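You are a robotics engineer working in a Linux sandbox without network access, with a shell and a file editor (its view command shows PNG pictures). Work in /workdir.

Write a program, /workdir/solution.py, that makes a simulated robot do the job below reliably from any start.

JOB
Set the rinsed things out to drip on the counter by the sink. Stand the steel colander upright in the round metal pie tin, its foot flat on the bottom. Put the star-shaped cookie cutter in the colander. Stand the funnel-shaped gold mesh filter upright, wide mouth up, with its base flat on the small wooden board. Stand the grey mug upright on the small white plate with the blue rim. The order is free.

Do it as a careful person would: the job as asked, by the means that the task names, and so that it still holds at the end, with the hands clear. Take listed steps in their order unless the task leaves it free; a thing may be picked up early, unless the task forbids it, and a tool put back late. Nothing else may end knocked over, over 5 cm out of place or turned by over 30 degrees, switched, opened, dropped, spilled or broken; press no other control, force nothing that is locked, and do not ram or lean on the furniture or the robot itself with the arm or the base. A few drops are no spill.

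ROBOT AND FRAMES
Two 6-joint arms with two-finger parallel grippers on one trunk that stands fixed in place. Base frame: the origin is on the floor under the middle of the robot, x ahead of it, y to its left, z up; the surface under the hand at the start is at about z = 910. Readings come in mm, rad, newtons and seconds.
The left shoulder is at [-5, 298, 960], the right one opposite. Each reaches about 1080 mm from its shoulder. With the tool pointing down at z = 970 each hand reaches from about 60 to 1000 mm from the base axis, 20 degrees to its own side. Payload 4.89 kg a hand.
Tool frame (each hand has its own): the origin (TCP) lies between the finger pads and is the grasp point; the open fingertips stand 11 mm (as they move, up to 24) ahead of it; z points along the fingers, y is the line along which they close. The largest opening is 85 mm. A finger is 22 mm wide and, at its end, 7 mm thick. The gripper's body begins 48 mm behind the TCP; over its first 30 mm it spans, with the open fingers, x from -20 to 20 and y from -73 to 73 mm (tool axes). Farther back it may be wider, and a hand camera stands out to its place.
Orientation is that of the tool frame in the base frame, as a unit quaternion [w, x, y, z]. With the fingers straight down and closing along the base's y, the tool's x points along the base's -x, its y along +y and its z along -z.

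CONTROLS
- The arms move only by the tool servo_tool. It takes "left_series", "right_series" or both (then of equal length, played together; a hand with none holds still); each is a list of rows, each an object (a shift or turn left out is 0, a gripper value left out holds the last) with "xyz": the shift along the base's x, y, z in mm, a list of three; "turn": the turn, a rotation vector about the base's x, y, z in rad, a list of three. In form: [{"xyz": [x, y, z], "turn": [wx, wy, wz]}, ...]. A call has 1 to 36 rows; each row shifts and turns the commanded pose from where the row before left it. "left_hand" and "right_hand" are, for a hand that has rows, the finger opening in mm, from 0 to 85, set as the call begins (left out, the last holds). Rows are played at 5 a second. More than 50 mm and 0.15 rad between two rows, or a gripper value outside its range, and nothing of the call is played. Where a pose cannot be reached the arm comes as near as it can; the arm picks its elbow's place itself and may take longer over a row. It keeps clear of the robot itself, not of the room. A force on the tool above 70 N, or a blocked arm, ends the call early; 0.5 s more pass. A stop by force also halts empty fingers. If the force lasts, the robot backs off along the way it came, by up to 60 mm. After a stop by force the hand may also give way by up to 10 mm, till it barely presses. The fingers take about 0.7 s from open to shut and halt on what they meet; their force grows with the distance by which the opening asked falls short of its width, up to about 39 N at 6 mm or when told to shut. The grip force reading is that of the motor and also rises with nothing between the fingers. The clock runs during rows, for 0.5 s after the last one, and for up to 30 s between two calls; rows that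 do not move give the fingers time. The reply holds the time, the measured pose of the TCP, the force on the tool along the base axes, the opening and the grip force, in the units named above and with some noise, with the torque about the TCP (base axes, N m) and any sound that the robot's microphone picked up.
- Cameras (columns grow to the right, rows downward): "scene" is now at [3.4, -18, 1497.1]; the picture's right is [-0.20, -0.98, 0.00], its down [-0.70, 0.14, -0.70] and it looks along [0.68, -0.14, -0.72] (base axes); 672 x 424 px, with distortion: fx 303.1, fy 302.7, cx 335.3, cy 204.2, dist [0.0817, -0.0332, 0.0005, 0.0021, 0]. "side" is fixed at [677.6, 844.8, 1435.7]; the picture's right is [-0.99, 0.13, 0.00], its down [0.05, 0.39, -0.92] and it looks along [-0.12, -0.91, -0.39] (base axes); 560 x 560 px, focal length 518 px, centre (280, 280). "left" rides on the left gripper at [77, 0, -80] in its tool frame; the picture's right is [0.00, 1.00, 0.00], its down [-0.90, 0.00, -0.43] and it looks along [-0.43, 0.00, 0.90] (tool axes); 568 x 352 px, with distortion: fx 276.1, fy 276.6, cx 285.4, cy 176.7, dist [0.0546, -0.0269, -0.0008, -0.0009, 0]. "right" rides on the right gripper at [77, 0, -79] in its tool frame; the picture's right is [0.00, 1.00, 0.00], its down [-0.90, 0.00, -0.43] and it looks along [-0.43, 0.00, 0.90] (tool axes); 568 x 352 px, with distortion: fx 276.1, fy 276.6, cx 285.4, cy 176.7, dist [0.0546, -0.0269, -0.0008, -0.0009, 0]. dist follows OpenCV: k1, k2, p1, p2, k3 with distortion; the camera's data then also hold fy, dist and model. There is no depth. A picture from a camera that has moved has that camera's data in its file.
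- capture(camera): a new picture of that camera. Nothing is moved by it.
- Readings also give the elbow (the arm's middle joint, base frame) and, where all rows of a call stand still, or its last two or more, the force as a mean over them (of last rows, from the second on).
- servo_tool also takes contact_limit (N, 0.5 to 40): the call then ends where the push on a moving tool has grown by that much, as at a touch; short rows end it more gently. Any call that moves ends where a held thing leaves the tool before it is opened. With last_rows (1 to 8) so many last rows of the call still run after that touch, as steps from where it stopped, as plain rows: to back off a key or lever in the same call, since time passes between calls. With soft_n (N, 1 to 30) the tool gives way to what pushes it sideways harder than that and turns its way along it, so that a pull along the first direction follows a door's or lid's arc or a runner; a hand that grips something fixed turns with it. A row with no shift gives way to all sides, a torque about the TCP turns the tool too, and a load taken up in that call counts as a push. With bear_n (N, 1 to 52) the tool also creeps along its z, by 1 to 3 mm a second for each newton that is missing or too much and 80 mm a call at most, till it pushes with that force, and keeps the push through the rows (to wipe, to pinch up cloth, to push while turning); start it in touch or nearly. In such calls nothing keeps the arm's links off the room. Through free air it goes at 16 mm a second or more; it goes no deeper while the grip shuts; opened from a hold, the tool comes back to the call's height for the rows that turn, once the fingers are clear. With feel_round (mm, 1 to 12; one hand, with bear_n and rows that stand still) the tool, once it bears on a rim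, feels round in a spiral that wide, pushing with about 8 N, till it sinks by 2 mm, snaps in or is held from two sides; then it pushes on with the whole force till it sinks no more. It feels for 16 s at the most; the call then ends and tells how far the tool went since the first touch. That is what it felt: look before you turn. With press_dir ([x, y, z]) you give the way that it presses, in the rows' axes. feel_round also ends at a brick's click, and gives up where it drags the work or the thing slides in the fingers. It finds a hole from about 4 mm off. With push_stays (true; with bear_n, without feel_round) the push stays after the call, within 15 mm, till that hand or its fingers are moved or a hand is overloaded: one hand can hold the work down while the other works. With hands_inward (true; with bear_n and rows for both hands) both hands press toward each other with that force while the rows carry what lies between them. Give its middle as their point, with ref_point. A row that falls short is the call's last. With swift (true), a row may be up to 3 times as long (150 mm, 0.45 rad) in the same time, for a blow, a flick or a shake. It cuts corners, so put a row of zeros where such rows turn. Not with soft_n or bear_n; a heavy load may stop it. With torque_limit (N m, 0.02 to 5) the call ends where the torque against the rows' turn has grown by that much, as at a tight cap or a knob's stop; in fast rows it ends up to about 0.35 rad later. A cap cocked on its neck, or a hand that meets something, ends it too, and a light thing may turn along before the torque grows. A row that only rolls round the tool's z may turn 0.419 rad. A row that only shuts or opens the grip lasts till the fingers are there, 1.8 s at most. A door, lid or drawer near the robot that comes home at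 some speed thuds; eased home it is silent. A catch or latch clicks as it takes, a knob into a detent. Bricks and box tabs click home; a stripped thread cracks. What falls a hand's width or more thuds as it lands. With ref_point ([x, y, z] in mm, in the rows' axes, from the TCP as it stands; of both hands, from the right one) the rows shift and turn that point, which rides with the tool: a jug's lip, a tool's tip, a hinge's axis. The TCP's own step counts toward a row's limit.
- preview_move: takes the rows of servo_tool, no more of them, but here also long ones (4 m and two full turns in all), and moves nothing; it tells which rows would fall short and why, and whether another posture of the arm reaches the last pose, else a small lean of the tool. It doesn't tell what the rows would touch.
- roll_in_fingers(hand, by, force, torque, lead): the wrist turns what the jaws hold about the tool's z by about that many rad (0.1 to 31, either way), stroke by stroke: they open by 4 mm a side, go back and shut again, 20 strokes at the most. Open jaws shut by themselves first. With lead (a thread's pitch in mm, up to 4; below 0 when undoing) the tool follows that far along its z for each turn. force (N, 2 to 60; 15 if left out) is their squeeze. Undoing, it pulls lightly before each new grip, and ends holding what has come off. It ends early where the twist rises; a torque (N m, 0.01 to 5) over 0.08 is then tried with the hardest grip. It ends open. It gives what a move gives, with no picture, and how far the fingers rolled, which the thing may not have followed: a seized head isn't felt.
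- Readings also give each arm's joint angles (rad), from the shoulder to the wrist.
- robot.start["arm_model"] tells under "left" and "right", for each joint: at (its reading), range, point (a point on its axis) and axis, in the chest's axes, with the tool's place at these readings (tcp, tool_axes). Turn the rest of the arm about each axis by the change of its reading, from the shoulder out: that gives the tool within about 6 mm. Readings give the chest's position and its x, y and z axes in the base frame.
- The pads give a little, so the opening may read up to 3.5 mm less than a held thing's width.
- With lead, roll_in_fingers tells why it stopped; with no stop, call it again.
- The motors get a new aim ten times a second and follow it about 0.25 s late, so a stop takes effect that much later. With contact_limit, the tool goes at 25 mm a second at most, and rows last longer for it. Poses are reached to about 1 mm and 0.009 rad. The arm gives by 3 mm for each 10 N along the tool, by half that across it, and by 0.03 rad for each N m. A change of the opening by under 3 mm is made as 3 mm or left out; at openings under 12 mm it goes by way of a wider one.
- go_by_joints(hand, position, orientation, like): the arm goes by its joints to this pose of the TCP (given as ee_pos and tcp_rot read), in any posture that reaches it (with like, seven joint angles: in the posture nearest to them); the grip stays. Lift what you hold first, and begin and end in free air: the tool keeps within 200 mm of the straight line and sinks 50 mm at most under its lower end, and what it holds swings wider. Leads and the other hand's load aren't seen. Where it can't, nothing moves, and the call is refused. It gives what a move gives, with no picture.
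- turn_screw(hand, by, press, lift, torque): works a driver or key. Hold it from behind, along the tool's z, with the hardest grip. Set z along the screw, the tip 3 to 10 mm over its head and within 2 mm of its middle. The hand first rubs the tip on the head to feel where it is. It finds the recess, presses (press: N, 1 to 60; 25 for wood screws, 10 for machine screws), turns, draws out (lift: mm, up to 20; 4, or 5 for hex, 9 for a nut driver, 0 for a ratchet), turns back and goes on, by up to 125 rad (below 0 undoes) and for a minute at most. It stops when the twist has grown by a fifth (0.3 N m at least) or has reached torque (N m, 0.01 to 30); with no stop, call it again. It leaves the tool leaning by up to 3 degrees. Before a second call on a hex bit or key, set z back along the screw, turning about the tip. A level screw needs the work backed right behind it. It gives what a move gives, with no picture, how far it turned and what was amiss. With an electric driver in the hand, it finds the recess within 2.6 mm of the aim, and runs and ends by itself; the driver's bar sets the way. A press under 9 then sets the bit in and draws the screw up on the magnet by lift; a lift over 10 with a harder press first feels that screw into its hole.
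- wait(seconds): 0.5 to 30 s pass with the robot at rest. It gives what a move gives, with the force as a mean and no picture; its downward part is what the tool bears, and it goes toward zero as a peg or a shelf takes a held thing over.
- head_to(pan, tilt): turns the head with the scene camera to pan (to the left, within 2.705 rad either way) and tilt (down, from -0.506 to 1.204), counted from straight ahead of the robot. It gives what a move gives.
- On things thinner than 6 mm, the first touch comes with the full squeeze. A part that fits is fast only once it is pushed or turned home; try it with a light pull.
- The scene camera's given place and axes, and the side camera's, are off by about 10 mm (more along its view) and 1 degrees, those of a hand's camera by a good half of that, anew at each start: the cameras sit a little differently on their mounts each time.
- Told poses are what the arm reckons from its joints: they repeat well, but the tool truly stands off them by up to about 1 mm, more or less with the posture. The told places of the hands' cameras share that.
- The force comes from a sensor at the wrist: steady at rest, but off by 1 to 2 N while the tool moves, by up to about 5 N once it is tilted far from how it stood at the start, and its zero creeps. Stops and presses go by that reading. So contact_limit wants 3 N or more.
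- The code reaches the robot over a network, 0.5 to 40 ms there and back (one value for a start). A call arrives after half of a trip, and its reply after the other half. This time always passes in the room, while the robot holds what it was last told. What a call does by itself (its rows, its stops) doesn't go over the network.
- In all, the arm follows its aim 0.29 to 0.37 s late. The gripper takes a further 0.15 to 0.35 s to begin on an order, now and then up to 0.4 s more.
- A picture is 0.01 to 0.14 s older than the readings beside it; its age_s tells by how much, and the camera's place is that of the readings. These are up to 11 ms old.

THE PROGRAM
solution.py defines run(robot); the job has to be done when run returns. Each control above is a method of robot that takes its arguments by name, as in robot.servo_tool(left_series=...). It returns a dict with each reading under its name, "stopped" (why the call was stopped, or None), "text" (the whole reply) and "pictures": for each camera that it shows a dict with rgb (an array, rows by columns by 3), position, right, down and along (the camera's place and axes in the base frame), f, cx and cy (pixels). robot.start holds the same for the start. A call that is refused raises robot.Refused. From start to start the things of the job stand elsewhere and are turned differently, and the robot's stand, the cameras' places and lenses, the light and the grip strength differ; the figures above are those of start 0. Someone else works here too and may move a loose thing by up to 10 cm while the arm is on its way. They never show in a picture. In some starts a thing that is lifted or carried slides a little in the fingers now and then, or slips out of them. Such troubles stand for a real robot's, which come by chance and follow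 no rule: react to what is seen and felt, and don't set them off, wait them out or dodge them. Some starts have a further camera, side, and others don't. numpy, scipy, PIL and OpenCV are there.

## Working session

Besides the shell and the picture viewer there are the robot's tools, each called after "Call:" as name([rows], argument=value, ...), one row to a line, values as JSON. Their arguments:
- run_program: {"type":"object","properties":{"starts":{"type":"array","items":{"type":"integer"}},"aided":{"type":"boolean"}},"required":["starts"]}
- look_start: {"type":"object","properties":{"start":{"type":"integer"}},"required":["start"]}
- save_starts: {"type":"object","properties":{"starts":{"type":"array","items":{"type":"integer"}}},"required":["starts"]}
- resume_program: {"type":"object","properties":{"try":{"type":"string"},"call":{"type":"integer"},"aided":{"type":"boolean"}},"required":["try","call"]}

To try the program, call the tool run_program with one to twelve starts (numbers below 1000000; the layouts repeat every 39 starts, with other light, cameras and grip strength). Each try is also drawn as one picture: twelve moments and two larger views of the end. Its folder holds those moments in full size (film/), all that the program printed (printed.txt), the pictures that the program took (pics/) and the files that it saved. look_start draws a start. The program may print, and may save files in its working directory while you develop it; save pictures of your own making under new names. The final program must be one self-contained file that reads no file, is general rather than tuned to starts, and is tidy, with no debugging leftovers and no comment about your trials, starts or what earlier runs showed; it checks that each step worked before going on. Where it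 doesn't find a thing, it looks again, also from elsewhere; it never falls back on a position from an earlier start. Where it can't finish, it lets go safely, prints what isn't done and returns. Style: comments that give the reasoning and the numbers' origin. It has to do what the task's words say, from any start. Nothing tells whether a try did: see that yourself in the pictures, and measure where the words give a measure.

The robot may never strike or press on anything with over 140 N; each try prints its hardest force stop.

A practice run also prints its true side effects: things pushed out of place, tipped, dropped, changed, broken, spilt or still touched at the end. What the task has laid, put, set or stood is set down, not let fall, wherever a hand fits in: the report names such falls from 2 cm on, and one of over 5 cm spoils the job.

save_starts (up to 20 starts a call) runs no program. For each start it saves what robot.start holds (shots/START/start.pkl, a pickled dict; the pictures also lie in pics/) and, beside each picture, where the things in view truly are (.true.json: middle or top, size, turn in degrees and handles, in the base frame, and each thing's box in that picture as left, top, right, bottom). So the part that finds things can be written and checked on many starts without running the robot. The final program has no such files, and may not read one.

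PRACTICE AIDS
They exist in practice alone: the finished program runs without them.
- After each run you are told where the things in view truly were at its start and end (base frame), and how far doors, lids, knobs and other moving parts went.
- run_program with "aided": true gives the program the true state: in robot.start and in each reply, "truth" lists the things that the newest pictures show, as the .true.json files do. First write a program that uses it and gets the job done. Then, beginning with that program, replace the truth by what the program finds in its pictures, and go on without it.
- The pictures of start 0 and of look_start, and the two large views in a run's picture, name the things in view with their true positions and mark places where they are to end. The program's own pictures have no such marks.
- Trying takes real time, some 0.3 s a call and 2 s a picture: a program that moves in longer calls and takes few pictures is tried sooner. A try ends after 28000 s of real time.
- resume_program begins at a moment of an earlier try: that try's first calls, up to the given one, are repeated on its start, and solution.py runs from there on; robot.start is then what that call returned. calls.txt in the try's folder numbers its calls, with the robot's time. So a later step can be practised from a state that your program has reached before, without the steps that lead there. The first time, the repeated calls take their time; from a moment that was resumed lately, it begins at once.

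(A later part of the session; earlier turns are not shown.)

```bash
cd /workdir; ls; ls dev dev/parts runs; wc -l dev/parts/*.py
```

```text
dev
pics
runs
shots
solution.py
start0
dev:
base.py
build.sh
cache
common.py
kit.pkl
m1.png
m2.png
mont.py
o1.txt
o2.txt
off.pkl
ortho.py
parts
summ.py
t_kit.py
t_mount.py
t_plan.py
tmpmod.py
vis.py
x1.py
x2.py

dev/parts:
p0_head.py
p1_arm.py
p2_world.py
p3_see.py
p4_find.py
p5_plan.py

runs:
003_start0
004_start0
   86 dev/parts/p0_head.py
   97 dev/parts/p1_arm.py
  221 dev/parts/p2_world.py
  245 dev/parts/p3_see.py
   86 dev/parts/p4_find.py
  216 dev/parts/p5_plan.py
  951 total
```

```bash
cd /workdir; cat dev/parts/p0_head.py dev/parts/p1_arm.py
```

```text
"""Set the rinsed things out to drip.

The program finds the kitchen and the seven things by fitting their known
outlines to pictures, then moves four of them: it pinches each one, carries it
low and upright, sets it down by touch and looks at the result.

Units are mm, rad, N and s, in the robot's base frame unless a name says
otherwise.  The sizes of things and furniture were measured in pictures; where
they stand is found anew in every run.
"""
import itertools
from dataclasses import dataclass, field

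import cv2
import numpy as np
from scipy import ndimage
from scipy.sparse.csgraph import dijkstra
from scipy.spatial.distance import cdist
from scipy.spatial.transform import Rotation

UP = np.array([0.0, 0.0, 1.0])
rad = np.radians


class Trouble(Exception):
    """A step did not work out; the message says what was seen or felt."""


# ---------------------------------------------------------------- geometry

def unit(v):
    return v / np.maximum(np.linalg.norm(v, axis=-1, keepdims=True), 1e-9)


def dot(a, b):
    return (a * b).sum(-1)


def level(angle):
    """Level unit vector(s) that point this way."""
    return np.stack([np.cos(angle), np.sin(angle), np.zeros_like(angle, float)], -1)


def turn(vector):
    """Rotation matrices of rotation vectors, in any batch shape."""
    vector = np.asarray(vector, float)
    return Rotation.from_rotvec(vector.reshape(-1, 3)).as_matrix().reshape(vector.shape + (3,))


def yawed(angle):
    return turn(np.multiply.outer(angle, UP))


def turn_between(start, end):
    return Rotation.from_matrix(end @ start.T).as_rotvec()


def pose(place=(0, 0, 0), axes=np.eye(3)):
    """4 x 4 pose(s) from place(s) and axes."""
    place, axes = np.asarray(place, float), np.asarray(axes, float)
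    out = np.zeros(np.broadcast_shapes(place.shape[:-1], axes.shape[:-2]) + (4, 4))
    out[..., :3, :3], out[..., :3, 3], out[..., 3, 3] = axes, place, 1
    return out


def apply(frame, points):
    """Points given in a frame, in its parent's axes; frames may come as a batch."""
    return points @ np.swapaxes(frame[..., :3, :3], -1, -2) + frame[..., None, :3, 3]


def shifted(frame, by):
    return pose(frame[..., :3, 3] + by, frame[..., :3, :3])


def heading(frame):
    return np.arctan2(frame[1, 0], frame[0, 0])


def lean(frame):
    """Angle between a frame's z and the vertical."""
    return np.arccos(np.clip(frame[..., 2, 2], -1, 1))


inv = np.linalg.inv


# ---------------------------------------------------------------- the arms
# Lengths are read off robot.start["arm_model"]: the first axis stands at
# (60, +-420), the shoulder at z = 960; upper arm 425, forearm 392, then the
# wrist's steps of 134 (inward), 100 and 242 (to the TCP).

INWARD = {"left": -1.0, "right": 1.0}
JOINT_RANGE = np.array([[-2.967, 2.967], [-1.658, 1.954], [0.035, 2.862],
                        [-1.151, 4.764], [-2.967, 2.967], [-3.054, 3.054]])
# Kept off the ranges' ends, and off the stretched elbow and the flat wrist,
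# where small steps of the tool need large steps of the joints.
JOINT_USE = np.array([[-1.7, 1.7], [-1.0, 1.7], [0.35, 2.6],
                      [-0.9, 4.5], [0.45, 2.69], [-2.98, 2.98]])
FULL_OPEN = 85.0
PADS = 24
CAMERA_PLACE = np.array([77.0, 0.0, -80.0])
CAMERA_AXES = np.array([[0, -0.903, -0.43], [1, 0, 0], [0, -0.43, 0.903]])


def shoulder(hand):
    return np.array([60.0, -420.0 * INWARD[hand], 960.0])


def joints_for(hand, tool):
    """Joint angles for tool pose(s), elbow up; an elbow angle of 0 means out of reach."""
    side, x, y, z = INWARD[hand], tool[..., :3, 0], tool[..., :3, 1], tool[..., :3, 2]
    wrist = tool[..., :3, 3] - 242 * z - shoulder(hand)
    radius = np.maximum(np.hypot(wrist[..., 0], wrist[..., 1]), 134)
    pan = np.arctan2(wrist[..., 1], wrist[..., 0]) - side * np.arcsin(134 / radius)
    ahead, across = level(pan), level(pan + np.pi / 2)
    step = unit(np.cross(z, across))
    far, high = dot(wrist - 100 * step, ahead), (wrist - 100 * step)[..., 2]
    elbow = np.arccos(np.clip((far**2 + high**2 - 425**2 - 392**2) / (2 * 425 * 392), -1, 1))
    lift = np.arctan2(far, high) - np.arctan2(392 * np.sin(elbow), 425 + 392 * np.cos(elbow))
    pitch = lift + elbow - np.arctan2(-step[..., 2], dot(step, ahead))
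    swing = np.arccos(np.clip(side * dot(z, across), -1, 1))
    roll = side * np.arctan2(dot(y, step), -dot(x, step))
    return np.stack([side * pan, lift, elbow, pitch, swing, roll], -1)


def arm_at(hand, joints):
    """Tool pose(s) and the links, as (from, to, radius, number of balls), at these angles."""
    side = INWARD[hand]
    pan, lift, elbow, pitch, swing, roll = (joints[..., i, None] for i in range(6))
    ahead, inward = level(side * pan[..., 0]), side * level(side * pan[..., 0] + np.pi / 2)
    base = shoulder(hand) + 0 * ahead
    knee = base + 425 * (np.sin(lift) * ahead + np.cos(lift) * UP)
    cuff = knee + 392 * (np.sin(lift + elbow) * ahead + np.cos(lift + elbow) * UP)
    dip = lift + elbow - pitch
    step = np.cos(dip) * ahead - np.sin(dip) * UP
    z = np.cos(swing) * inward - np.sin(swing) * (np.sin(dip) * ahead + np.cos(dip) * UP)
    x = -np.cos(roll) * step + side * np.sin(roll) * np.cross(step, z)
    wrist = cuff + 134 * inward + 100 * step
    # Radii as seen in pictures of the arm, a little ample so that the balls
    # also cover the edges of the flat end caps.
    links = [(base + 138 * inward, knee + 138 * inward, 62, 6),
             (knee + 165 * inward, knee, 72, 3),
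             (knee, cuff, 50, 9),
             (cuff - 15 * inward, cuff + 134 * inward, 54, 4),
             (wrist - 128 * step, wrist - 50 * step, 54, 3),
             (wrist - 28 * z, wrist + 20 * z, 54, 2),
             (wrist + 55 * z, wrist + 140 * z, 44, 4)]
    return pose(wrist + 242 * z, np.stack([x, np.cross(z, x), z], -1)), links


def fingertip(width):
    """How far the fingertips stand ahead of the TCP: 11 mm open, 24 shut, on 57.5 mm links."""
    return np.sqrt(57.5**2 - (width / 2 - 5.7)**2) - 33.0


def hand_balls(width):
    """Balls (x, y, z, radius) in the tool frame: PADS for the pads, then linkage and camera."""
    tip, half, shut = fingertip(width), width / 2, 1 - width / FULL_OPEN
    balls = [(x, s * (half + 4), tip - back, 4.5)
             for s in (-1, 1) for x in (-7.5, 0, 7.5) for back in (3.5, 13, 23, 33)]
    for s, t in itertools.product((-1, 1), repeat=2):
        balls += [(5 * t, s * (half + 11), tip - 32, 7),
                  (14 * t, s * (half + 7.5), tip - 45, 6),
                  (6 * t, s * (half + 24), tip - 50, 10),
                  (9 * t, s * (half / 2 + 10), tip / 2 - 62, 13),
                  (4 * t, s * (half / 2 + 40), -63 + 17 * shut, 14),
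                  (4 * t, s * (60 - 6 * shut), -86 + 20 * shut, 16)]
    balls += [(0, 0, -92, 40), (50, 0, -100, 16)]
    balls += [(x, y, z, 20) for x, z in ((74, -94), (92, -88)) for y in (-12, 12)]
    return np.array(balls, float)


def arm_balls(hand, joints, width):
    """Tool pose(s), and centres and radii of balls that cover the hand and then the arm."""
    tool, links = arm_at(hand, joints)
    gripper = hand_balls(width)
    centres, radii = [apply(tool, gripper[:, :3])], [gripper[:, 3]]
    for start, end, radius, count in links:
        centres.append(np.linspace(start, end, count, axis=-2))
        radii.append(np.full(count, radius))
    return tool, np.concatenate(centres, -2), np.concatenate(radii)
```

```bash
cd /workdir; cat dev/parts/p2_world.py
```

```text
# ---------------------------------------------------------------- the kitchen and the things
# The kitchen's own frame lies on the floor under the counter's inner corner:
# x toward the back wall, y along the counter toward the sink.

COUNTER, LEDGE = 910.0, 921.0       # heights of the counter and of the sink's ledge
SINK = (50, 588, 770, 1600)         # the ledge's outline: x from, to, y from, to
BASINS = (75, 475, 790, 1600)
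WALL = 612.0                        # face of the backsplash


def box(x0, x1, y0, y1, z0, z1, origin=(0, 0, 0), angle=0.0):
    """A box as (pose, half sizes), given by its limits in a frame that may be turned."""
    low, high = np.array([x0, y0, z0], float), np.array([x1, y1, z1], float)
    return pose(origin, yawed(angle)) @ pose((low + high) / 2), (high - low) / 2


WORKTOPS = [box(0, 640, -640, 2200, 0, COUNTER), box(-750, 0, -640, 0, 0, COUNTER),
            box(*SINK, 800, LEDGE)]
MICROWAVE = box(0, 340, -480, 0, COUNTER, 1186, (304, -14, 0), rad(-40))
FURNITURE = [
    box(WALL, 900, -640, 2200, 0, 2400),                          # wall with switches
    box(308, 640, -10, 716, 1303, 2200),                          # wall cabinet
    box(286, 640, -10, 700, 1330, 2200),                          # its doors
    box(255, 640, -10, 700, 1560, 2200),                          # their handles
    box(-20, 400, -430, 10, 1303, 2200, (310, -6, 0), rad(-45)),  # corner cabinet
    box(-750, 30, -640, -285, 1303, 2200),                        # cabinets of the side wall
    MICROWAVE,
    box(-45, 0, -480, -270, 940, 1170, (304, -14, 0), rad(-40)),  # its handle and dials
    box(565, 640, -50, 20, COUNTER, 1100),                        # its plug and lead
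    box(555, 640, 740, 1700, 1120, 2200),                         # curtains
    box(488, 556, 998, 1360, LEDGE, 1008),                        # taps
    box(-20, 215, -18, 18, 1085, 1228, (523, 1174, 0), rad(-135)),  # spout
    box(-20, 20, -20, 20, LEDGE, 1100, (523, 1174, 0)),           # its foot
    box(-17, 17, -17, 17, LEDGE, 1038, (522, 976, 0)),            # sprayer
]
# The robot's mast with the head, and the deck that carries the arms (base frame).
TRUNK = [box(-150, 70, -95, 95, 0, 1600), box(-250, 200, -560, 560, 0, 800)]


def box_gap(frame, half, points):
    """Distance of points from a box, below 0 inside it."""
    out = np.abs((points - frame[:3, 3]) @ frame[:3, :3]) - half
    return np.linalg.norm(np.maximum(out, 0), axis=-1) + np.minimum(out.max(-1), 0)


def ring(radius, height, count=72, oval=0.0):
    """Points round a level circle; with oval, so much longer along x and shorter along y."""
    angle = np.arange(count) * 2 * np.pi / count
    return level(angle) * [radius + oval, radius - oval, 0] + height * UP


def chain(corners, step):
    """Points at most a step apart along a line through these corners."""
    corners = np.asarray(corners, float)
    legs = [np.linspace(a, b, int(np.ceil(np.linalg.norm(b - a) / step)), endpoint=False)
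            for a, b in zip(corners, corners[1:])]
    return np.vstack(legs + [corners[-1:]])


@dataclass(eq=False)
class Thing:
    """A loose thing.  Its frame lies in the middle of its foot, with x toward a handle."""
    name: str
    profile: list            # (radius, height) along the middle of its wall, out from the axis
    wall: float              # half the wall's thickness
    floor: float             # height of its inner bottom
    handles: np.ndarray = field(default_factory=lambda: np.empty((0, 3)))
    handle_radius: float = 0.0
    pose: np.ndarray = None

    @property
    def place(self):
        return self.pose[:3, 3]

    @property
    def radius(self):
        return max(r for r, _ in self.profile) + self.wall

    @property
    def height(self):
        return max(z for _, z in self.profile) + self.wall

    def hull(self):
        """Points on its wall, in its own frame."""
        return np.vstack([ring(r, z, 12 + 12 * int(r > 45))
                          for r, z in chain(self.profile[1:], 40)])

    def balls(self):
        hull = self.hull()
        return (np.vstack([hull, self.handles]),
                np.r_[[self.wall] * len(hull), [self.handle_radius] * len(self.handles)])

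    def body_gap(self, local):
        flat = np.stack([np.hypot(local[:, 0], local[:, 1]), local[:, 2]], -1)[:, None]
        corners = np.array(self.profile, float)
        start, leg = corners[:-1], np.diff(corners, axis=0)
        along = np.clip(dot(flat - start, leg) / dot(leg, leg), 0, 1)
        return np.linalg.norm(flat - start - along[..., None] * leg, axis=-1).min(-1) - self.wall

    def gap(self, points):
        """Distance of points (n x 3) from the thing."""
        local = apply(inv(self.pose), points)
        gap = self.body_gap(local)
        for centre in self.handles:
            gap = np.minimum(gap, np.linalg.norm(local - centre, axis=-1) - self.handle_radius)
        return gap


class Board(Thing):
    HALF = np.array([60.0, 120.0, 6.0])

    def hull(self):
        return np.array(list(itertools.product((-1, 1), (-1, 1), (0, 2)))) * self.HALF

    def body_gap(self, local):
        return box_gap(pose(6 * UP), self.HALF, local)


COLANDER_LOOP = np.array([(111, -36, 120), (140, -30, 121), (147, -21, 121),
                          (147, 21, 121), (140, 30, 121), (111, 36, 120)], float)
MUG_LOOP = np.array([(39, 0, 79), (62, 0, 79), (72, 0, 68), (72, 0, 36),
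                     (60, 0, 21), (39, 0, 17)], float)


def make_things():
    loop = chain(COLANDER_LOOP, 14)
    things = [
        Thing("colander", [(0, 21), (46, 21), (60, 1.5), (46, 21.1), (70, 37), (88, 58),
                           (101, 84), (110, 122), (117, 123)], 1.5, 22.5,
              np.vstack([loop, -loop * [1, 1, -1]]), 5.0),
        Thing("pie tin", [(0, 2.3), (70, 2.3), (90, 16), (107, 32)], 2.3, 4.6),
        Thing("cutter", [(0, 19), (29.5, 19), (29.5, 1)], 1.0, 0.0),
        Thing("filter", [(0, 1), (17, 1), (53.5, 68)], 1.0, 2.0),
        Board("board", [(0, 6), (128, 6)], 6.0, 12.0),
        Thing("mug", [(0, 2), (36, 2), (37, 93)], 2.0, 6.0, chain(MUG_LOOP, 12), 7.5),
        Thing("plate", [(0, 4), (50, 4), (78, 13.5)], 3.5, 7.6),
    ]
    return {thing.name: thing for thing in things}


@dataclass
class Load:
    """What a hand carries, and its pose in the tool frame."""
    thing: Thing
    in_hand: np.ndarray


class World:
    """Where everything is believed to be, and how much room an arm has in it."""
    FAR = 60.0               # gaps are not told apart beyond this

    def __init__(self):
        self.kitchen = None
        self.things = make_things()
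        self.arms = {}       # hand: (joint angles, opening)

    def in_kitchen(self, points):
        return (points - self.kitchen[:3, 3]) @ self.kitchen[:3, :3]

    def over(self, area, points, margin=0.0):
        x, y, _ = np.moveaxis(self.in_kitchen(points), -1, 0)
        return ((x > area[0] - margin) & (x < area[1] + margin)
                & (y > area[2] - margin) & (y < area[3] + margin))

    def ground(self, points):
        return np.where(self.over(SINK, points), LEDGE, COUNTER)

    def room(self, hand, joints, width, load=None, at=(), alone=False):
        """The smallest gap round the arm and its load, for a batch of joint angles.

        at names the things that the hand is working at: the pads and the load may touch
        them and the worktop, and the rest of the gripper may come 8 mm nearer to them.
        alone leaves out the other arm, which can be asked to make way.
        """
        tool, centres, radii = arm_balls(hand, joints, width)
        index, gripper = np.arange(len(radii)), len(hand_balls(width))
        allowance = np.select([index < PADS, index < gripper], [self.FAR, 8.0], 0.0)
        if load:
            points, sizes = load.thing.balls()
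            centres = np.concatenate([centres, apply(tool @ load.in_hand, points)], -2)
            radii, allowance = np.r_[radii, sizes], np.r_[allowance, 0 * sizes + self.FAR]
        gaps = np.full(centres.shape[:2], self.FAR)

        def meet(low, high, gap_of, allowed=0.0, among=True):
            pad = radii[:, None] + self.FAR
            near = ((centres > low - pad) & (centres < high + pad)).all(-1) & among
            less = np.broadcast_to(radii - allowed, gaps.shape)[near]
            gaps[near] = np.minimum(gaps[near], gap_of(centres[near]) - less)

        def meet_box(frame, half, **how):
            span = np.abs(frame[:3, :3]) @ half
            meet(frame[:3, 3] - span, frame[:3, 3] + span,
                 lambda points: box_gap(frame, half, points), **how)

        for frame, half in WORKTOPS:
            meet_box(self.kitchen @ frame, half, allowed=allowance * bool(at))
        for frame, half in FURNITURE:
            meet_box(self.kitchen @ frame, half)
        for frame, half in TRUNK:
            meet_box(frame, half)
        for thing in self.things.values():
            if thing.pose is not None and not (load and load.thing is thing):
                points = apply(thing.pose, thing.balls()[0])
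                meet(points.min(0), points.max(0), thing.gap, allowance * (thing.name in at))
        if any(thing.pose is None for thing in self.things.values()):
            # Until all are found, keep above the tallest one: the colander in the tin.
            meet_box(self.kitchen @ WORKTOPS[0][0], WORKTOPS[0][1] + 130 * UP)
        for other, (angles, opening) in self.arms.items():
            if other != hand and not alone:
                _, theirs, sizes = arm_balls(other, angles, opening)
                theirs, sizes = theirs[sizes > 12], sizes[sizes > 12] + 25
                theirs, sizes = np.vstack([theirs, arm_at(other, angles)[0][:3, 3]]), np.r_[sizes, 70]
                meet((theirs - sizes[:, None]).min(0), (theirs + sizes[:, None]).max(0),
                     lambda points: (cdist(points, theirs) - sizes).min(-1))
        return np.where(usable(joints), gaps.min(-1), -np.inf)


def usable(joints):
    return ((joints > JOINT_USE[:, 0]) & (joints < JOINT_USE[:, 1])).all(-1)
```

```bash
cd /workdir; cat dev/parts/p3_see.py dev/parts/p4_find.py
```

```text
# ---------------------------------------------------------------- pictures and outlines
# Everything is found by its edges, in logarithmic channels: their steps do not
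# change with the brightness or the colour cast of a camera.

LIGHT, WARMTH = 0, 1


@dataclass
class Outline:
    """Points on edges, in the frame of what they belong to."""
    points: np.ndarray
    along: np.ndarray        # the way that the edge runs
    across: np.ndarray       # the way across it
    channel: np.ndarray
    rise: np.ndarray         # +1 or -1 if the channel rises or falls that way, 0 if either
    aside: np.ndarray        # for tubes: their flanks are seen this far beside the points

    def __add__(self, other):
        return Outline(*(np.concatenate(pair) for pair in zip(vars(self).values(), vars(other).values())))

    def __getitem__(self, which):
        return Outline(*(part[which] for part in vars(self).values()))


def edge(points, channel=LIGHT, rise=0, aside=0.0, face=UP):
    """An outline through these points; across is to its right, seen from the face's side."""
    along = unit(np.gradient(points, axis=0))
    same = np.ones(len(points), int)
    return Outline(points, along, unit(np.cross(along, face)),
                   same * channel, same * rise, same * float(aside))


def sides(corners, step, **kind):
    """Straight edges between corners, without the corners themselves."""
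    legs = [edge(chain([a, b], step)[1:-1], **kind) for a, b in zip(corners, corners[1:])]
    return sum(legs[1:], legs[0])


def tube(points, radius):
    return edge(points, aside=radius) + edge(points, aside=-radius)


PAD_FLANK = [11.0, 1.3, 6.6, 2.2, 37.2]


def pad_outline(width):
    """The light grey flanks of the two pads, which face the hand camera (tool frame)."""
    x, near, far, front, back = PAD_FLANK
    front, back, parts = fingertip(width) - front, fingertip(width) - back, []
    for s in (-1, 1):
        inner, outer = s * (width / 2 + near), s * (width / 2 + far)
        how = dict(step=1.2, face=np.array([s, 0.0, 0.0]))
        parts += [sides([(x, outer, front - 11), (x, outer, back), (x, inner, back),
                         (x, inner, front)], rise=1, **how),
                  sides([(x, inner, front), (x, outer, front)], **how)]
    return sum(parts[1:], parts[0])


class View:
    """One picture.  mount is the correction to the told camera pose, shared by its camera."""

    def __init__(self, picture, mount, tool=None, width=None):
        axes = np.array([picture["right"], picture["down"], picture["along"]], float).T
        self.told = pose(picture["position"], Rotation.from_matrix(axes).as_matrix())
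        self.mount, self.tool, self.width = mount, tool, width
        self.focal = np.array([picture["f"], picture.get("fy", picture["f"])])
        self.middle = np.array([picture["cx"], picture["cy"]])
        self.lens = picture.get("dist", np.zeros(5))
        rgb = cv2.GaussianBlur(np.asarray(picture["rgb"], np.float32), (0, 0), 0.7)
        # The added floor keeps the grain of dark parts from looking like edges.
        rgb += 3 + 0.2 * np.median(rgb)
        warmth = np.log((rgb[..., 0] + rgb[..., 1]) / (2 * rgb[..., 2]))
        self.channels = np.dstack([np.log(rgb.mean(-1)), warmth - np.median(warmth)])
        self.slopes = [slopes(self.channels[..., c], 0.7) for c in (LIGHT, WARMTH)]
        self.grain = np.array([np.median(np.linalg.norm(s, axis=-1)) for s in self.slopes])
        self.size = np.array(rgb.shape[1::-1])
        self.blocked = np.zeros(rgb.shape[:2], np.uint8)

    @property
    def pose(self):
        return self.told @ self.mount.pose

    def pixels(self, seen):
        """Pixels of points in camera axes; far off the picture for what the lens cannot see."""
        flat = seen[..., :2] / np.maximum(seen[..., 2:], 1e-3)
        x, y = flat[..., 0], flat[..., 1]
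        k1, k2, p1, p2, k3 = self.lens
        r2 = np.minimum(x * x + y * y, 2.0)
        grow = 1 + r2 * (k1 + r2 * (k2 + r2 * k3))
        skew = np.where(r2 < 2.0, 2 * (p1 * y + p2 * x), 0)
        bent = flat * (grow + skew)[..., None] + r2[..., None] * [p2, p1]
        return np.clip(bent * self.focal + self.middle, -3000, 3000).astype(np.float32)

    def project(self, points):
        return self.pixels((points - self.pose[:3, 3]) @ self.pose[:3, :3])

    def paint_balls(self, mask, centres, radii):
        seen = apply(inv(self.pose), centres)
        sphere = np.vstack([ring(np.cos(a), np.sin(a), 10) for a in (-1.1, -0.4, 0.4, 1.1)])
        for centre, radius in zip(seen, radii):
            if centre[2] > radius:
                self.paint_hull(mask, centre + 1.1 * radius * sphere)

    def paint_hull(self, mask, seen):
        seen = seen[seen[:, 2] > 5]
        if len(seen) > 2:
            cv2.fillConvexPoly(mask, cv2.convexHull(self.pixels(seen).astype(np.int32)), 1)

    def trace(self, outline, frame):
        """An outline in this picture: pixels, edge normals, and the points in camera axes."""
        local = inv(self.pose) @ frame
        seen = apply(local, outline.points)
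        pixels = self.pixels(seen)
        run, over = (self.pixels(apply(local, outline.points + way)) - pixels
                     for way in (outline.along, outline.across))
        normal = unit(run[..., ::-1] * [1, -1])
        normal *= np.where(dot(normal, over) < 0, -1, 1)[..., None]
        scale = self.focal[0] / np.maximum(seen[..., 2], 1e-3)
        return pixels + normal * (outline.aside * scale)[..., None], normal, seen

    def open_at(self, pixels, mask):
        inside = ((pixels > 3) & (pixels < self.size - 4)).all(-1)
        return inside & (sample(mask, pixels, cv2.INTER_NEAREST) == 0)

    def support(self, outline, pixels, normal):
        """From -1 to 1: how well the picture bears an edge out at these pixels; clutter gives 0."""
        warm = outline.channel == WARMTH
        slope = np.where(warm[:, None], *(sample(self.slopes[c], pixels) for c in (WARMTH, LIGHT)))
        rise, total = dot(slope, normal), dot(slope, slope)
        full = total + (2 * self.grain[outline.channel] + FAINT)**2
        return np.where(outline.rise == 0, 2 * rise**2 - total,
                        outline.rise * rise * np.abs(rise)) / full

    def match(self, outline, frame, mask):
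        """Summed support for an outline at a pose (or batch), and how many points were seen."""
        pixels, normal, _ = self.trace(outline, frame)
        seen = self.open_at(pixels, mask)
        return (self.support(outline, pixels, normal) * seen).sum(-1), seen.sum(-1)


# Edges count once they are steeper than the grain and than 1 % a pixel.
FAINT = 0.01


def slopes(image, blur):
    image = cv2.GaussianBlur(image, (0, 0), blur)
    return np.dstack([cv2.Sobel(image, cv2.CV_32F, 1, 0), cv2.Sobel(image, cv2.CV_32F, 0, 1)]) / 8


def sample(image, pixels, how=cv2.INTER_LINEAR):
    maps = np.asarray(pixels, np.float32).reshape(-1, pixels.shape[-2], 2)
    values = cv2.remap(image, maps, None, how, borderMode=cv2.BORDER_REPLICATE)
    return values.reshape(pixels.shape[:-1] + image.shape[2:])


@dataclass(eq=False)
class Unknown:
    """A pose to be fitted, with how far each of x, y, z and the three turns may stray."""
    pose: np.ndarray
    spread: tuple = (0,) * 6

    def __post_init__(self):
        self.prior = self.pose.copy()


@dataclass
class Sighting:
    view: View
    what: Unknown
    outline: Outline
    mask: np.ndarray


def nearest_edges(sighting, reach):
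    """Offsets (mm) from an outline to the best edges within reach, with their derivatives."""
    view, outline = sighting.view, sighting.outline
    pixels, normal, seen = view.trace(outline, sighting.what.pose)
    keep = view.open_at(pixels, sighting.mask)
    if not keep.any():
        return None
    outline, pixels, normal, seen = outline[keep], pixels[keep], normal[keep], seen[keep]
    scale = view.focal[0] / seen[:, 2]
    steps = np.linspace(-1, 1, 33)[:, None]
    span = np.clip(reach * scale, 1.5, 14)
    probes = pixels + (steps * span)[..., None] * normal
    rise = np.where(outline.channel == WARMTH,
                    *(dot(sample(view.slopes[c], probes), normal) for c in (WARMTH, LIGHT)))
    rise = np.where(outline.rise == 0, np.abs(rise), rise * outline.rise)
    support = view.support(outline, probes, normal)
    peak = (rise[1:-1] >= rise[2:]) & (rise[1:-1] > rise[:-2])
    merit = (np.maximum(support, 0) * np.sqrt(np.abs(rise)) * np.exp(-1.5 * steps**2))[1:-1] * peak
    best, each = merit.argmax(0) + 1, np.arange(len(pixels))
    offset = steps[best, 0] * span / scale
    # An edge is good to half a pixel, and the outlines to about 0.7 mm.
    weight = np.maximum(support[best, each], 0) * (merit.max(0) > 0) / (0.5 + (0.5 / scale)**2)
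    push = np.c_[normal, -dot(normal, seen[:, :2]) / seen[:, 2]]
    own = push @ (inv(view.pose) @ sighting.what.pose)[:3, :3]
    return (offset, weight, np.c_[own, np.cross(outline.points, own)],
            -np.c_[push, np.cross(seen, push)])


def fit(sightings, free, reaches=(5, 4, 3, 2.5, 2, 2)):
    """Move the free poses (things, kitchen, camera mounts) till the outlines lie on edges."""
    slot = {unknown: np.arange(6) + 6 * i for i, unknown in enumerate(free)}
    firmness = 1 / np.maximum(np.concatenate([u.spread for u in free]), 1e-6)**2
    for reach in reaches:
        strayed = [inv(u.prior) @ u.pose for u in free]
        matrix = np.diag(firmness)
        vector = -firmness * np.concatenate(
            [np.r_[s[:3, 3], turn_between(np.eye(3), s[:3, :3])] for s in strayed])
        for sighting in sightings:
            found = nearest_edges(sighting, reach)
            if found is None:
                continue
            offset, weight, by_pose, by_mount = found
            # Errors along one outline hang together: it counts as 30 points at most.
            weight = weight / (1 + (2 * offset / reach)**2) * min(1, 30 / len(offset))
            rows = np.zeros((len(offset), len(vector)))
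            for unknown, part in ((sighting.what, by_pose), (sighting.view.mount, by_mount)):
                if unknown in slot:
                    rows[:, slot[unknown]] = part
            matrix += rows.T @ (rows * weight[:, None])
            vector += rows.T @ (weight * offset)
        step = np.linalg.solve(matrix, vector)
        for unknown in free:
            move = step[slot[unknown]]
            unknown.pose = unknown.pose @ pose(move[:3], turn(move[3:]))


def fit_mount(view):
    """Find how a hand camera sits on its mount from where its picture shows the pads."""
    outline, clear = pad_outline(view.width), 0 * view.blocked
    # The camera may sit 12 mm to a side and, more along its view, 24 mm ahead or back.
    sideways, ahead = np.arange(-12, 12.1, 0.8), np.arange(-24, 24.1, 1.5)
    shifts = np.array(list(itertools.product(sideways, sideways, ahead)))
    trials = shifted(view.tool, -shifts @ view.pose[:3, :3].T)
    scores = np.concatenate([view.match(outline[::2], part, clear)[0]
                             for part in np.array_split(trials, 8)])
    view.mount.pose = view.mount.pose @ pose(shifts[scores.argmax()])
    fit([Sighting(view, Unknown(view.tool), outline, clear)], [view.mount],
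        (1.5, 1.5, 1.2, 1, 1, 1))
    total, count = view.match(outline, view.tool, clear)
    return total / max(count, 1)


class Chart:
    """Pictures laid on level planes over an area, in which outlines are searched."""

    def __init__(self, views, mask_of, frame, area, step=2.0):
        self.views, self.mask_of, self.frame, self.step = views, mask_of, frame, step
        x, y = np.meshgrid(np.arange(*area[:2], step), np.arange(*area[2:], step))
        self.places = np.dstack([x, y, 0 * x]) @ frame[:3, :3].T + frame[:3, 3]
        self.layers = {}

    def layer(self, height, channel):
        """Summed over the views: edge directions, edge directions up to their sign, cover."""
        if (height, channel) not in self.layers:
            total = np.zeros((5,) + self.places.shape[:2], np.float32)
            for view in self.views:
                pixels = view.project(self.places + height * UP)
                seen = view.open_at(pixels, self.mask_of(view, height))
                if seen.sum() < 100:
                    continue
                zoom = np.linalg.norm(np.gradient(pixels, axis=1), axis=-1)
                image = cv2.GaussianBlur(view.channels[..., channel], (0, 0),
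                                         max(0.3, 0.4 * np.median(zoom[seen])))
                x, y = np.moveaxis(slopes(sample(image, pixels), 1.0), -1, 0)
                steep = np.hypot(x, y)
                full = steep**2 + (2 * np.median(steep[seen]) + FAINT)**2
                total += seen * np.array([x * steep, y * steep, x * x - y * y, 2 * x * y, full]) / full
            self.layers[height, channel] = total
        return self.layers[height, channel]

    def search(self, outline, ground, yaws):
        """For each place the best score of the outline, standing at that height, and its yaw."""
        rows, columns = self.places.shape[:2]
        scores = np.zeros((len(yaws), rows, columns), np.float32)
        for score, yaw in zip(scores, yaws):
            cover = np.full_like(score, 0.5 * len(outline.points))   # little seen, little trust
            across = outline.across @ yawed(yaw).T
            points = outline.points @ yawed(yaw).T + across * outline.aside[:, None]
            for (x, y, z), (u, v, _), channel, rise in zip(points, across, outline.channel,
                                                           outline.rise):
                i, j = round(y / self.step), round(x / self.step)
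                if abs(i) >= rows or abs(j) >= columns:
                    continue
                into = np.s_[max(-i, 0):rows - max(i, 0), max(-j, 0):columns - max(j, 0)]
                part = self.layer(ground + round(z), channel)[
                    :, max(i, 0):rows + min(i, 0), max(j, 0):columns + min(j, 0)]
                if rise:
                    score[into] += float(rise * u) * part[0] + float(rise * v) * part[1]
                else:
                    score[into] += float(u * u - v * v) * part[2] + float(2 * u * v) * part[3]
                cover[into] += part[4]
            score /= cover
        return scores.max(0), np.asarray(yaws)[scores.argmax(0)]

    def best(self, outline, ground, yaws, allowed=True):
        """Score and pose of the best allowed place."""
        score, yaw = self.search(outline, ground, yaws)
        score = np.where(allowed, score, -1)
        cell = np.unravel_index(score.argmax(), score.shape)
        return score[cell], pose(self.places[cell] + ground * UP,
                                 self.frame[:3, :3] @ yawed(yaw[cell]))


def line(*corners, step=20, **kind):
    return sides(corners, step, **kind)


def star(height, outer=30.4, inner=14.0):
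    angles = np.arange(11) * np.pi / 5
    return level(angles) * np.where(np.arange(11) % 2, inner, outer)[:, None] + height * UP


KITCHEN_OUTLINE = (line((-8, 0, 910), (-8, 1500, 910), step=40) + line((-250, -8, 910), (-8, -8, 910))
                   + line((50, 1500, 910), (50, 770, 910), (585, 770, 910), rise=-1)
                   + line((95, 1165, 921), (95, 812, 921), (467, 812, 921), (467, 1165, 921), (95, 1165, 921)))
BOARD_CORNERS = np.array([(60, 120, 12), (-60, 120, 12), (-60, -120, 12), (60, -120, 12), (60, 120, 12)])
OUTLINES = {
    "colander": edge(ring(118, 124)) + edge(ring(110, 124)),
    "filter": edge(ring(54.7, 69, 48), WARMTH, -1) + edge(ring(54.7, 69, 48)),
    "mug": edge(ring(39, 95, 36)) + edge(ring(35, 95, 36)),
    "plate": edge(ring(79, 16, 48), WARMTH, 1) + edge(ring(71, 16, 48), WARMTH, -1),
    "pie tin": edge(ring(107.3, 34, oval=2.7)),
    "board": sides(BOARD_CORNERS, 10, channel=WARMTH, rise=-1),
    "cutter": sides(star(20), 4),
}
YAWS = {"pie tin": rad(np.arange(0, 180, 30)), "board": rad(np.arange(0, 180, 3)), "cutter": rad(np.arange(0, 72, 8))}
```

```bash
cd /workdir; cat dev/parts/p5_plan.py
```

```text
# ---------------------------------------------------------------- planning

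SAFE_GAP = 10.0              # on top of the ample balls; the kitchen is placed to about 3 mm
TIGHT_GAP = 4.0              # the least that is accepted where a thing is taken or set down
JOINT_MM = np.array([750, 750, 480, 300, 260, 110.0])   # how far the hand moves for a rad
STANCE_MM = np.array([1, 1, 1, 300.0])                  # the same for x, y, z and yaw of a load
BACK_OFF = 62.0              # the fingers enter and leave a grip along this length
dice = np.random.default_rng(0)


def find_path(start, goal, room_of, scale, stray, toll=lambda states: 1.0):
    """A short chain of straight legs with room along it, through random waypoints if need be."""
    end_gaps = room_of(np.array([start, goal]))

    def clear(a, b):
        states = np.linspace(a, b, int(np.linalg.norm((b - a) * scale) / 12) + 2)
        # Ends may be tight; the gap asked for grows with the distance from them.
        asked = [gap - 1.5 + 0.08 * np.linalg.norm((states - end) * scale, axis=-1)
                 for gap, end in zip(np.nan_to_num(end_gaps, neginf=SAFE_GAP), (start, goal))]
        asked = np.minimum(np.minimum(*asked), SAFE_GAP)
        return all((room_of(states[part]) >= asked[part]).all()
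                   for part in (np.s_[3::4], np.s_[:]) if len(states[part]))

    for count in (0, 120, 500):
        share = dice.choice([0, 1, 0.25, 0.5, 0.75], (count, 1))
        size = dice.choice([0.3, 0.6, 1, 1.8], (count, 1))
        nodes = start + share * (goal - start) + size * stray * dice.normal(size=(count, len(start)))
        nodes = np.vstack([start, goal, nodes[room_of(nodes) > SAFE_GAP] if count else nodes])
        tolls = sum(toll(nodes[:, None] + s * (nodes - nodes[:, None])) for s in (.1, .3, .5, .7, .9))
        cost = cdist(nodes * scale, nodes * scale) * tolls / 5 + 40
        if count == 0 and np.max(tolls) > 9:
            continue                                   # a dear straight way: compare with others
        checked = set()
        for _ in range(400):
            length, before = dijkstra(cost, indices=0, return_predecessors=True)
            if not np.isfinite(length[1]):
                break
            route = [1]
            while route[0]:
                route.insert(0, before[route[0]])
            for leg in zip(route, route[1:]):
                if leg not in checked and not clear(*nodes[list(leg)]):
                    cost[leg] = cost[leg[::-1]] = np.inf
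                    break
                checked.add(leg)
            else:
                return nodes[route]
    raise Trouble("no clear way")


def stance_pose(stance):
    return pose(stance[..., :3], yawed(stance[..., 3]))


@dataclass
class Grip:
    tool: np.ndarray         # in the thing's frame
    opening: float           # on the way in and out
    closed: float            # about what the fingers will read
    awkward: float           # a cost, in mm of gap that it would be worth to avoid it


def rim_grips(thing, radius, wall_lean, depth, thickness, opening, slants):
    """Pinches of the wall at the rim, one finger inside.

    The fingers lie along the wall, which leans out by wall_lean, and may slant within
    its plane: that is how the wrist gets low enough for the wall cabinet.
    """
    grips = []
    for angle, slant, flip in itertools.product(rad(np.arange(0, 360, 15)), rad(slants), (1, -1)):
        out, round_ = level(angle), level(angle + np.pi / 2)
        down = -np.sin(wall_lean) * out - np.cos(wall_lean) * UP
        y = flip * (np.cos(wall_lean) * out - np.sin(wall_lean) * UP)
        z = np.cos(slant) * down + np.sin(slant) * round_
        # The links 39.5 mm behind the tips are 39 mm wide and must stay 4 mm above the rim.
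        sunk = min(depth, 39.5 - (4 + 19.5 * abs(np.sin(slant))) / np.cos(slant))
        # Flat pads bridge the curved wall over this chord; its middle goes on the angle.
        first, last = -11 / np.cos(slant), sunk * abs(np.sin(slant)) + 11 * np.cos(slant)
        bow = (last - first)**2 / (8 * radius)
        crossing = ((radius - bow / 2) * out + thing.height * UP
                    - np.sign(slant) * (first + last) / 2 * round_)
        if len(thing.handles) and cdist([crossing], thing.handles).min() < 36:
            continue
        tool = pose(crossing + (sunk - fingertip(thickness)) * z, np.c_[np.cross(y, z), y, z])
        grips.append(Grip(tool, opening, thickness + bow, 10 * abs(slant) ** 2))
    return grips


def star_grips():
    """One pad on a point of the star and one in the notch opposite, 3 mm over the counter."""
    grips = []
    for point, slant, flip in itertools.product(range(5), rad([0, 15, -15, 30, -30]), (1, -1)):
        out = level(point * 2 * np.pi / 5)
        y, z = flip * out, np.sin(slant) * np.cross(UP, out) - np.cos(slant) * UP
        tip = 4 * out + (3 + 11 * abs(np.sin(slant))) * UP + 5 * z * [1, 1, 0]
        grips.append(Grip(pose(tip - fingertip(52) * z, np.c_[np.cross(y, z), y, z]),
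                          76.0, 52.0, 10 * slant**2))
    return grips


def grips_for(thing):
    if thing.name == "cutter":
        return star_grips()
    if thing.name == "colander":
        return rim_grips(thing, 114.0, rad(COL_LEAN), 30.0, 6.0, 44.0, [0, 15, -15])
    if thing.name == "filter":
        return rim_grips(thing, 54.0, rad(28), 27.0, 2.0, 30.0, [0, 20, -20, 32, -32, 42, -42])
    return rim_grips(thing, 37.0, 0.0, 27.0, 4.0, 34.0, [0, 25, -25, 35, -35, 41, -41, 47, -47])


COL_LEAN = 24


def backed(tool, by=BACK_OFF):
    return tool @ pose([0, 0, -by])


def seat(target):
    """Where the foot of a thing goes, and how far above that it clears the target's rim."""
    return target.place + target.floor * UP, target.height - target.floor + 13


def least_room(world, hand, tools, width, **how):
    """The room at tool poses of any batch shape; those out of reach are not worked out."""
    joints = joints_for(hand, tools)
    room, within = np.full(joints.shape[:-1], -np.inf), usable(joints)
    if within.any():
        room[within] = np.concatenate([world.room(hand, part, width, alone=True, **how) for part in
                                       np.array_split(joints[within], within.sum() // 300 + 1)])
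    return room


def room_to_take(world, hand, thing, grips):
    tools = thing.pose @ np.array([grip.tool for grip in grips])
    way_in = np.array([backed(tools, by) for by in (0, 20, BACK_OFF)])
    return np.minimum(least_room(world, hand, way_in, grips[0].opening, at=[thing.name]).min(0),
                      least_room(world, hand, shifted(tools, LIFT * UP), grips[0].opening,
                                 at=[thing.name]))


LIFT = 20.0                  # low, so that a thing that slips out lands on its foot


def ways_to_set(world, hand, load, grip, start, target):
    """Yaws in which a load can be set on the target, from its stance at start, with their room."""
    foot, clearance = seat(target)
    yaws = start[3] + rad(np.arange(-180, 181, 15))
    stances = np.c_[np.tile(foot, (len(yaws), 1)), yaws]
    tools = stance_pose(stances) @ inv(load.in_hand)
    at = [target.name, load.thing.name]
    room = least_room(world, hand, np.array([shifted(tools, share * clearance * UP)
                                             for share in (0, 0.5, 1)]),
                      grip.closed, load=load, at=at).min(0)
    if room.max() > 0:
        room = np.minimum(room, least_room(world, hand, np.array([tools, backed(tools)]),
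                                           grip.opening, at=at).min(0))
    # The wrist must not have to pass the end of its roll on the way.
    way = joints_for(hand, stance_pose(np.linspace(start, stances, 12)) @ inv(load.in_hand))
    room[(np.abs(np.diff(way[..., 5], axis=0)) > 2).any(0)] = -np.inf
    return stances, room, worth(room, way[-1]) - 3 * np.abs(yaws - start[3])


def worth(room, joints):
    """Room counts up to 25 mm; joints are better kept 0.3 rad inside their range."""
    spare = np.minimum(joints - JOINT_USE[:, 0], JOINT_USE[:, 1] - joints).min(-1)
    return np.minimum(room, 25) - 20 * np.maximum(0.3 - spare, 0)


@dataclass
class Plan:
    hand: str
    grip: Grip
    room: float
    worth: float


def plan_job(world, thing, target, hands=tuple(INWARD)):
    """The best hand and grip for taking a thing and setting it on the target, or None."""
    grips, plans = grips_for(thing), []
    start = np.r_[thing.place, heading(thing.pose)]
    for hand in hands:
        room = room_to_take(world, hand, thing, grips)
        joints = joints_for(hand, thing.pose @ np.array([grip.tool for grip in grips]))
        taking = worth(room, joints) - [grip.awkward for grip in grips]
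        for i in np.argsort(-taking)[:90]:
            if room[i] < TIGHT_GAP or (plans and taking[i] + 25 < max(p.worth for p in plans)):
                continue
            _, spare, setting = ways_to_set(world, hand, Load(thing, inv(grips[i].tool)),
                                            grips[i], start, target)
            setting[spare < TIGHT_GAP] = -np.inf
            if np.isfinite(setting.max()):
                plans.append(Plan(hand, grips[i], min(room[i], spare[setting.argmax()]),
                                  taking[i] + setting.max()))
    return max(plans, key=lambda plan: plan.worth, default=None)


def plan_look(world, hand, point, distance, not_from=()):
    """(worth, tool pose) of the best steep, unhindered look at a point, from about this far."""
    axes = np.array([yawed(way) @ turn([0, -tilt, 0]) @ np.diag([-1.0, 1, -1]) @ yawed(roll)
                     for tilt in rad([0, 15, 30, 45, 60])
                     for way in (rad(np.arange(0, 360, 20)) if tilt else [0.0])
                     for roll in rad(np.arange(0, 360, 20))])
    # The point goes 7 degrees above the picture's middle, away from the fingers.
    sight = axes @ CAMERA_AXES @ unit(np.array([0, -0.12, 1]))
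    axes, sight = axes[sight[:, 2] < -0.6], sight[sight[:, 2] < -0.6]
    eyes = point - distance * sight
    tools = pose(eyes - axes @ CAMERA_PLACE, axes)
    room, joints = least_room(world, hand, tools, FULL_OPEN), joints_for(hand, tools)
    travel = np.linalg.norm((joints - world.arms[hand][0]) * JOINT_MM, axis=-1)
    score = worth(room, joints) - 25 * np.arccos(-sight[:, 2]) - travel / 120
    for eye in not_from:
        score -= 30 * np.exp(-np.linalg.norm(eyes - eye, axis=-1) / 70)
    score[room < SAFE_GAP] = -np.inf
    return score.max(), tools[score.argmax()]
```

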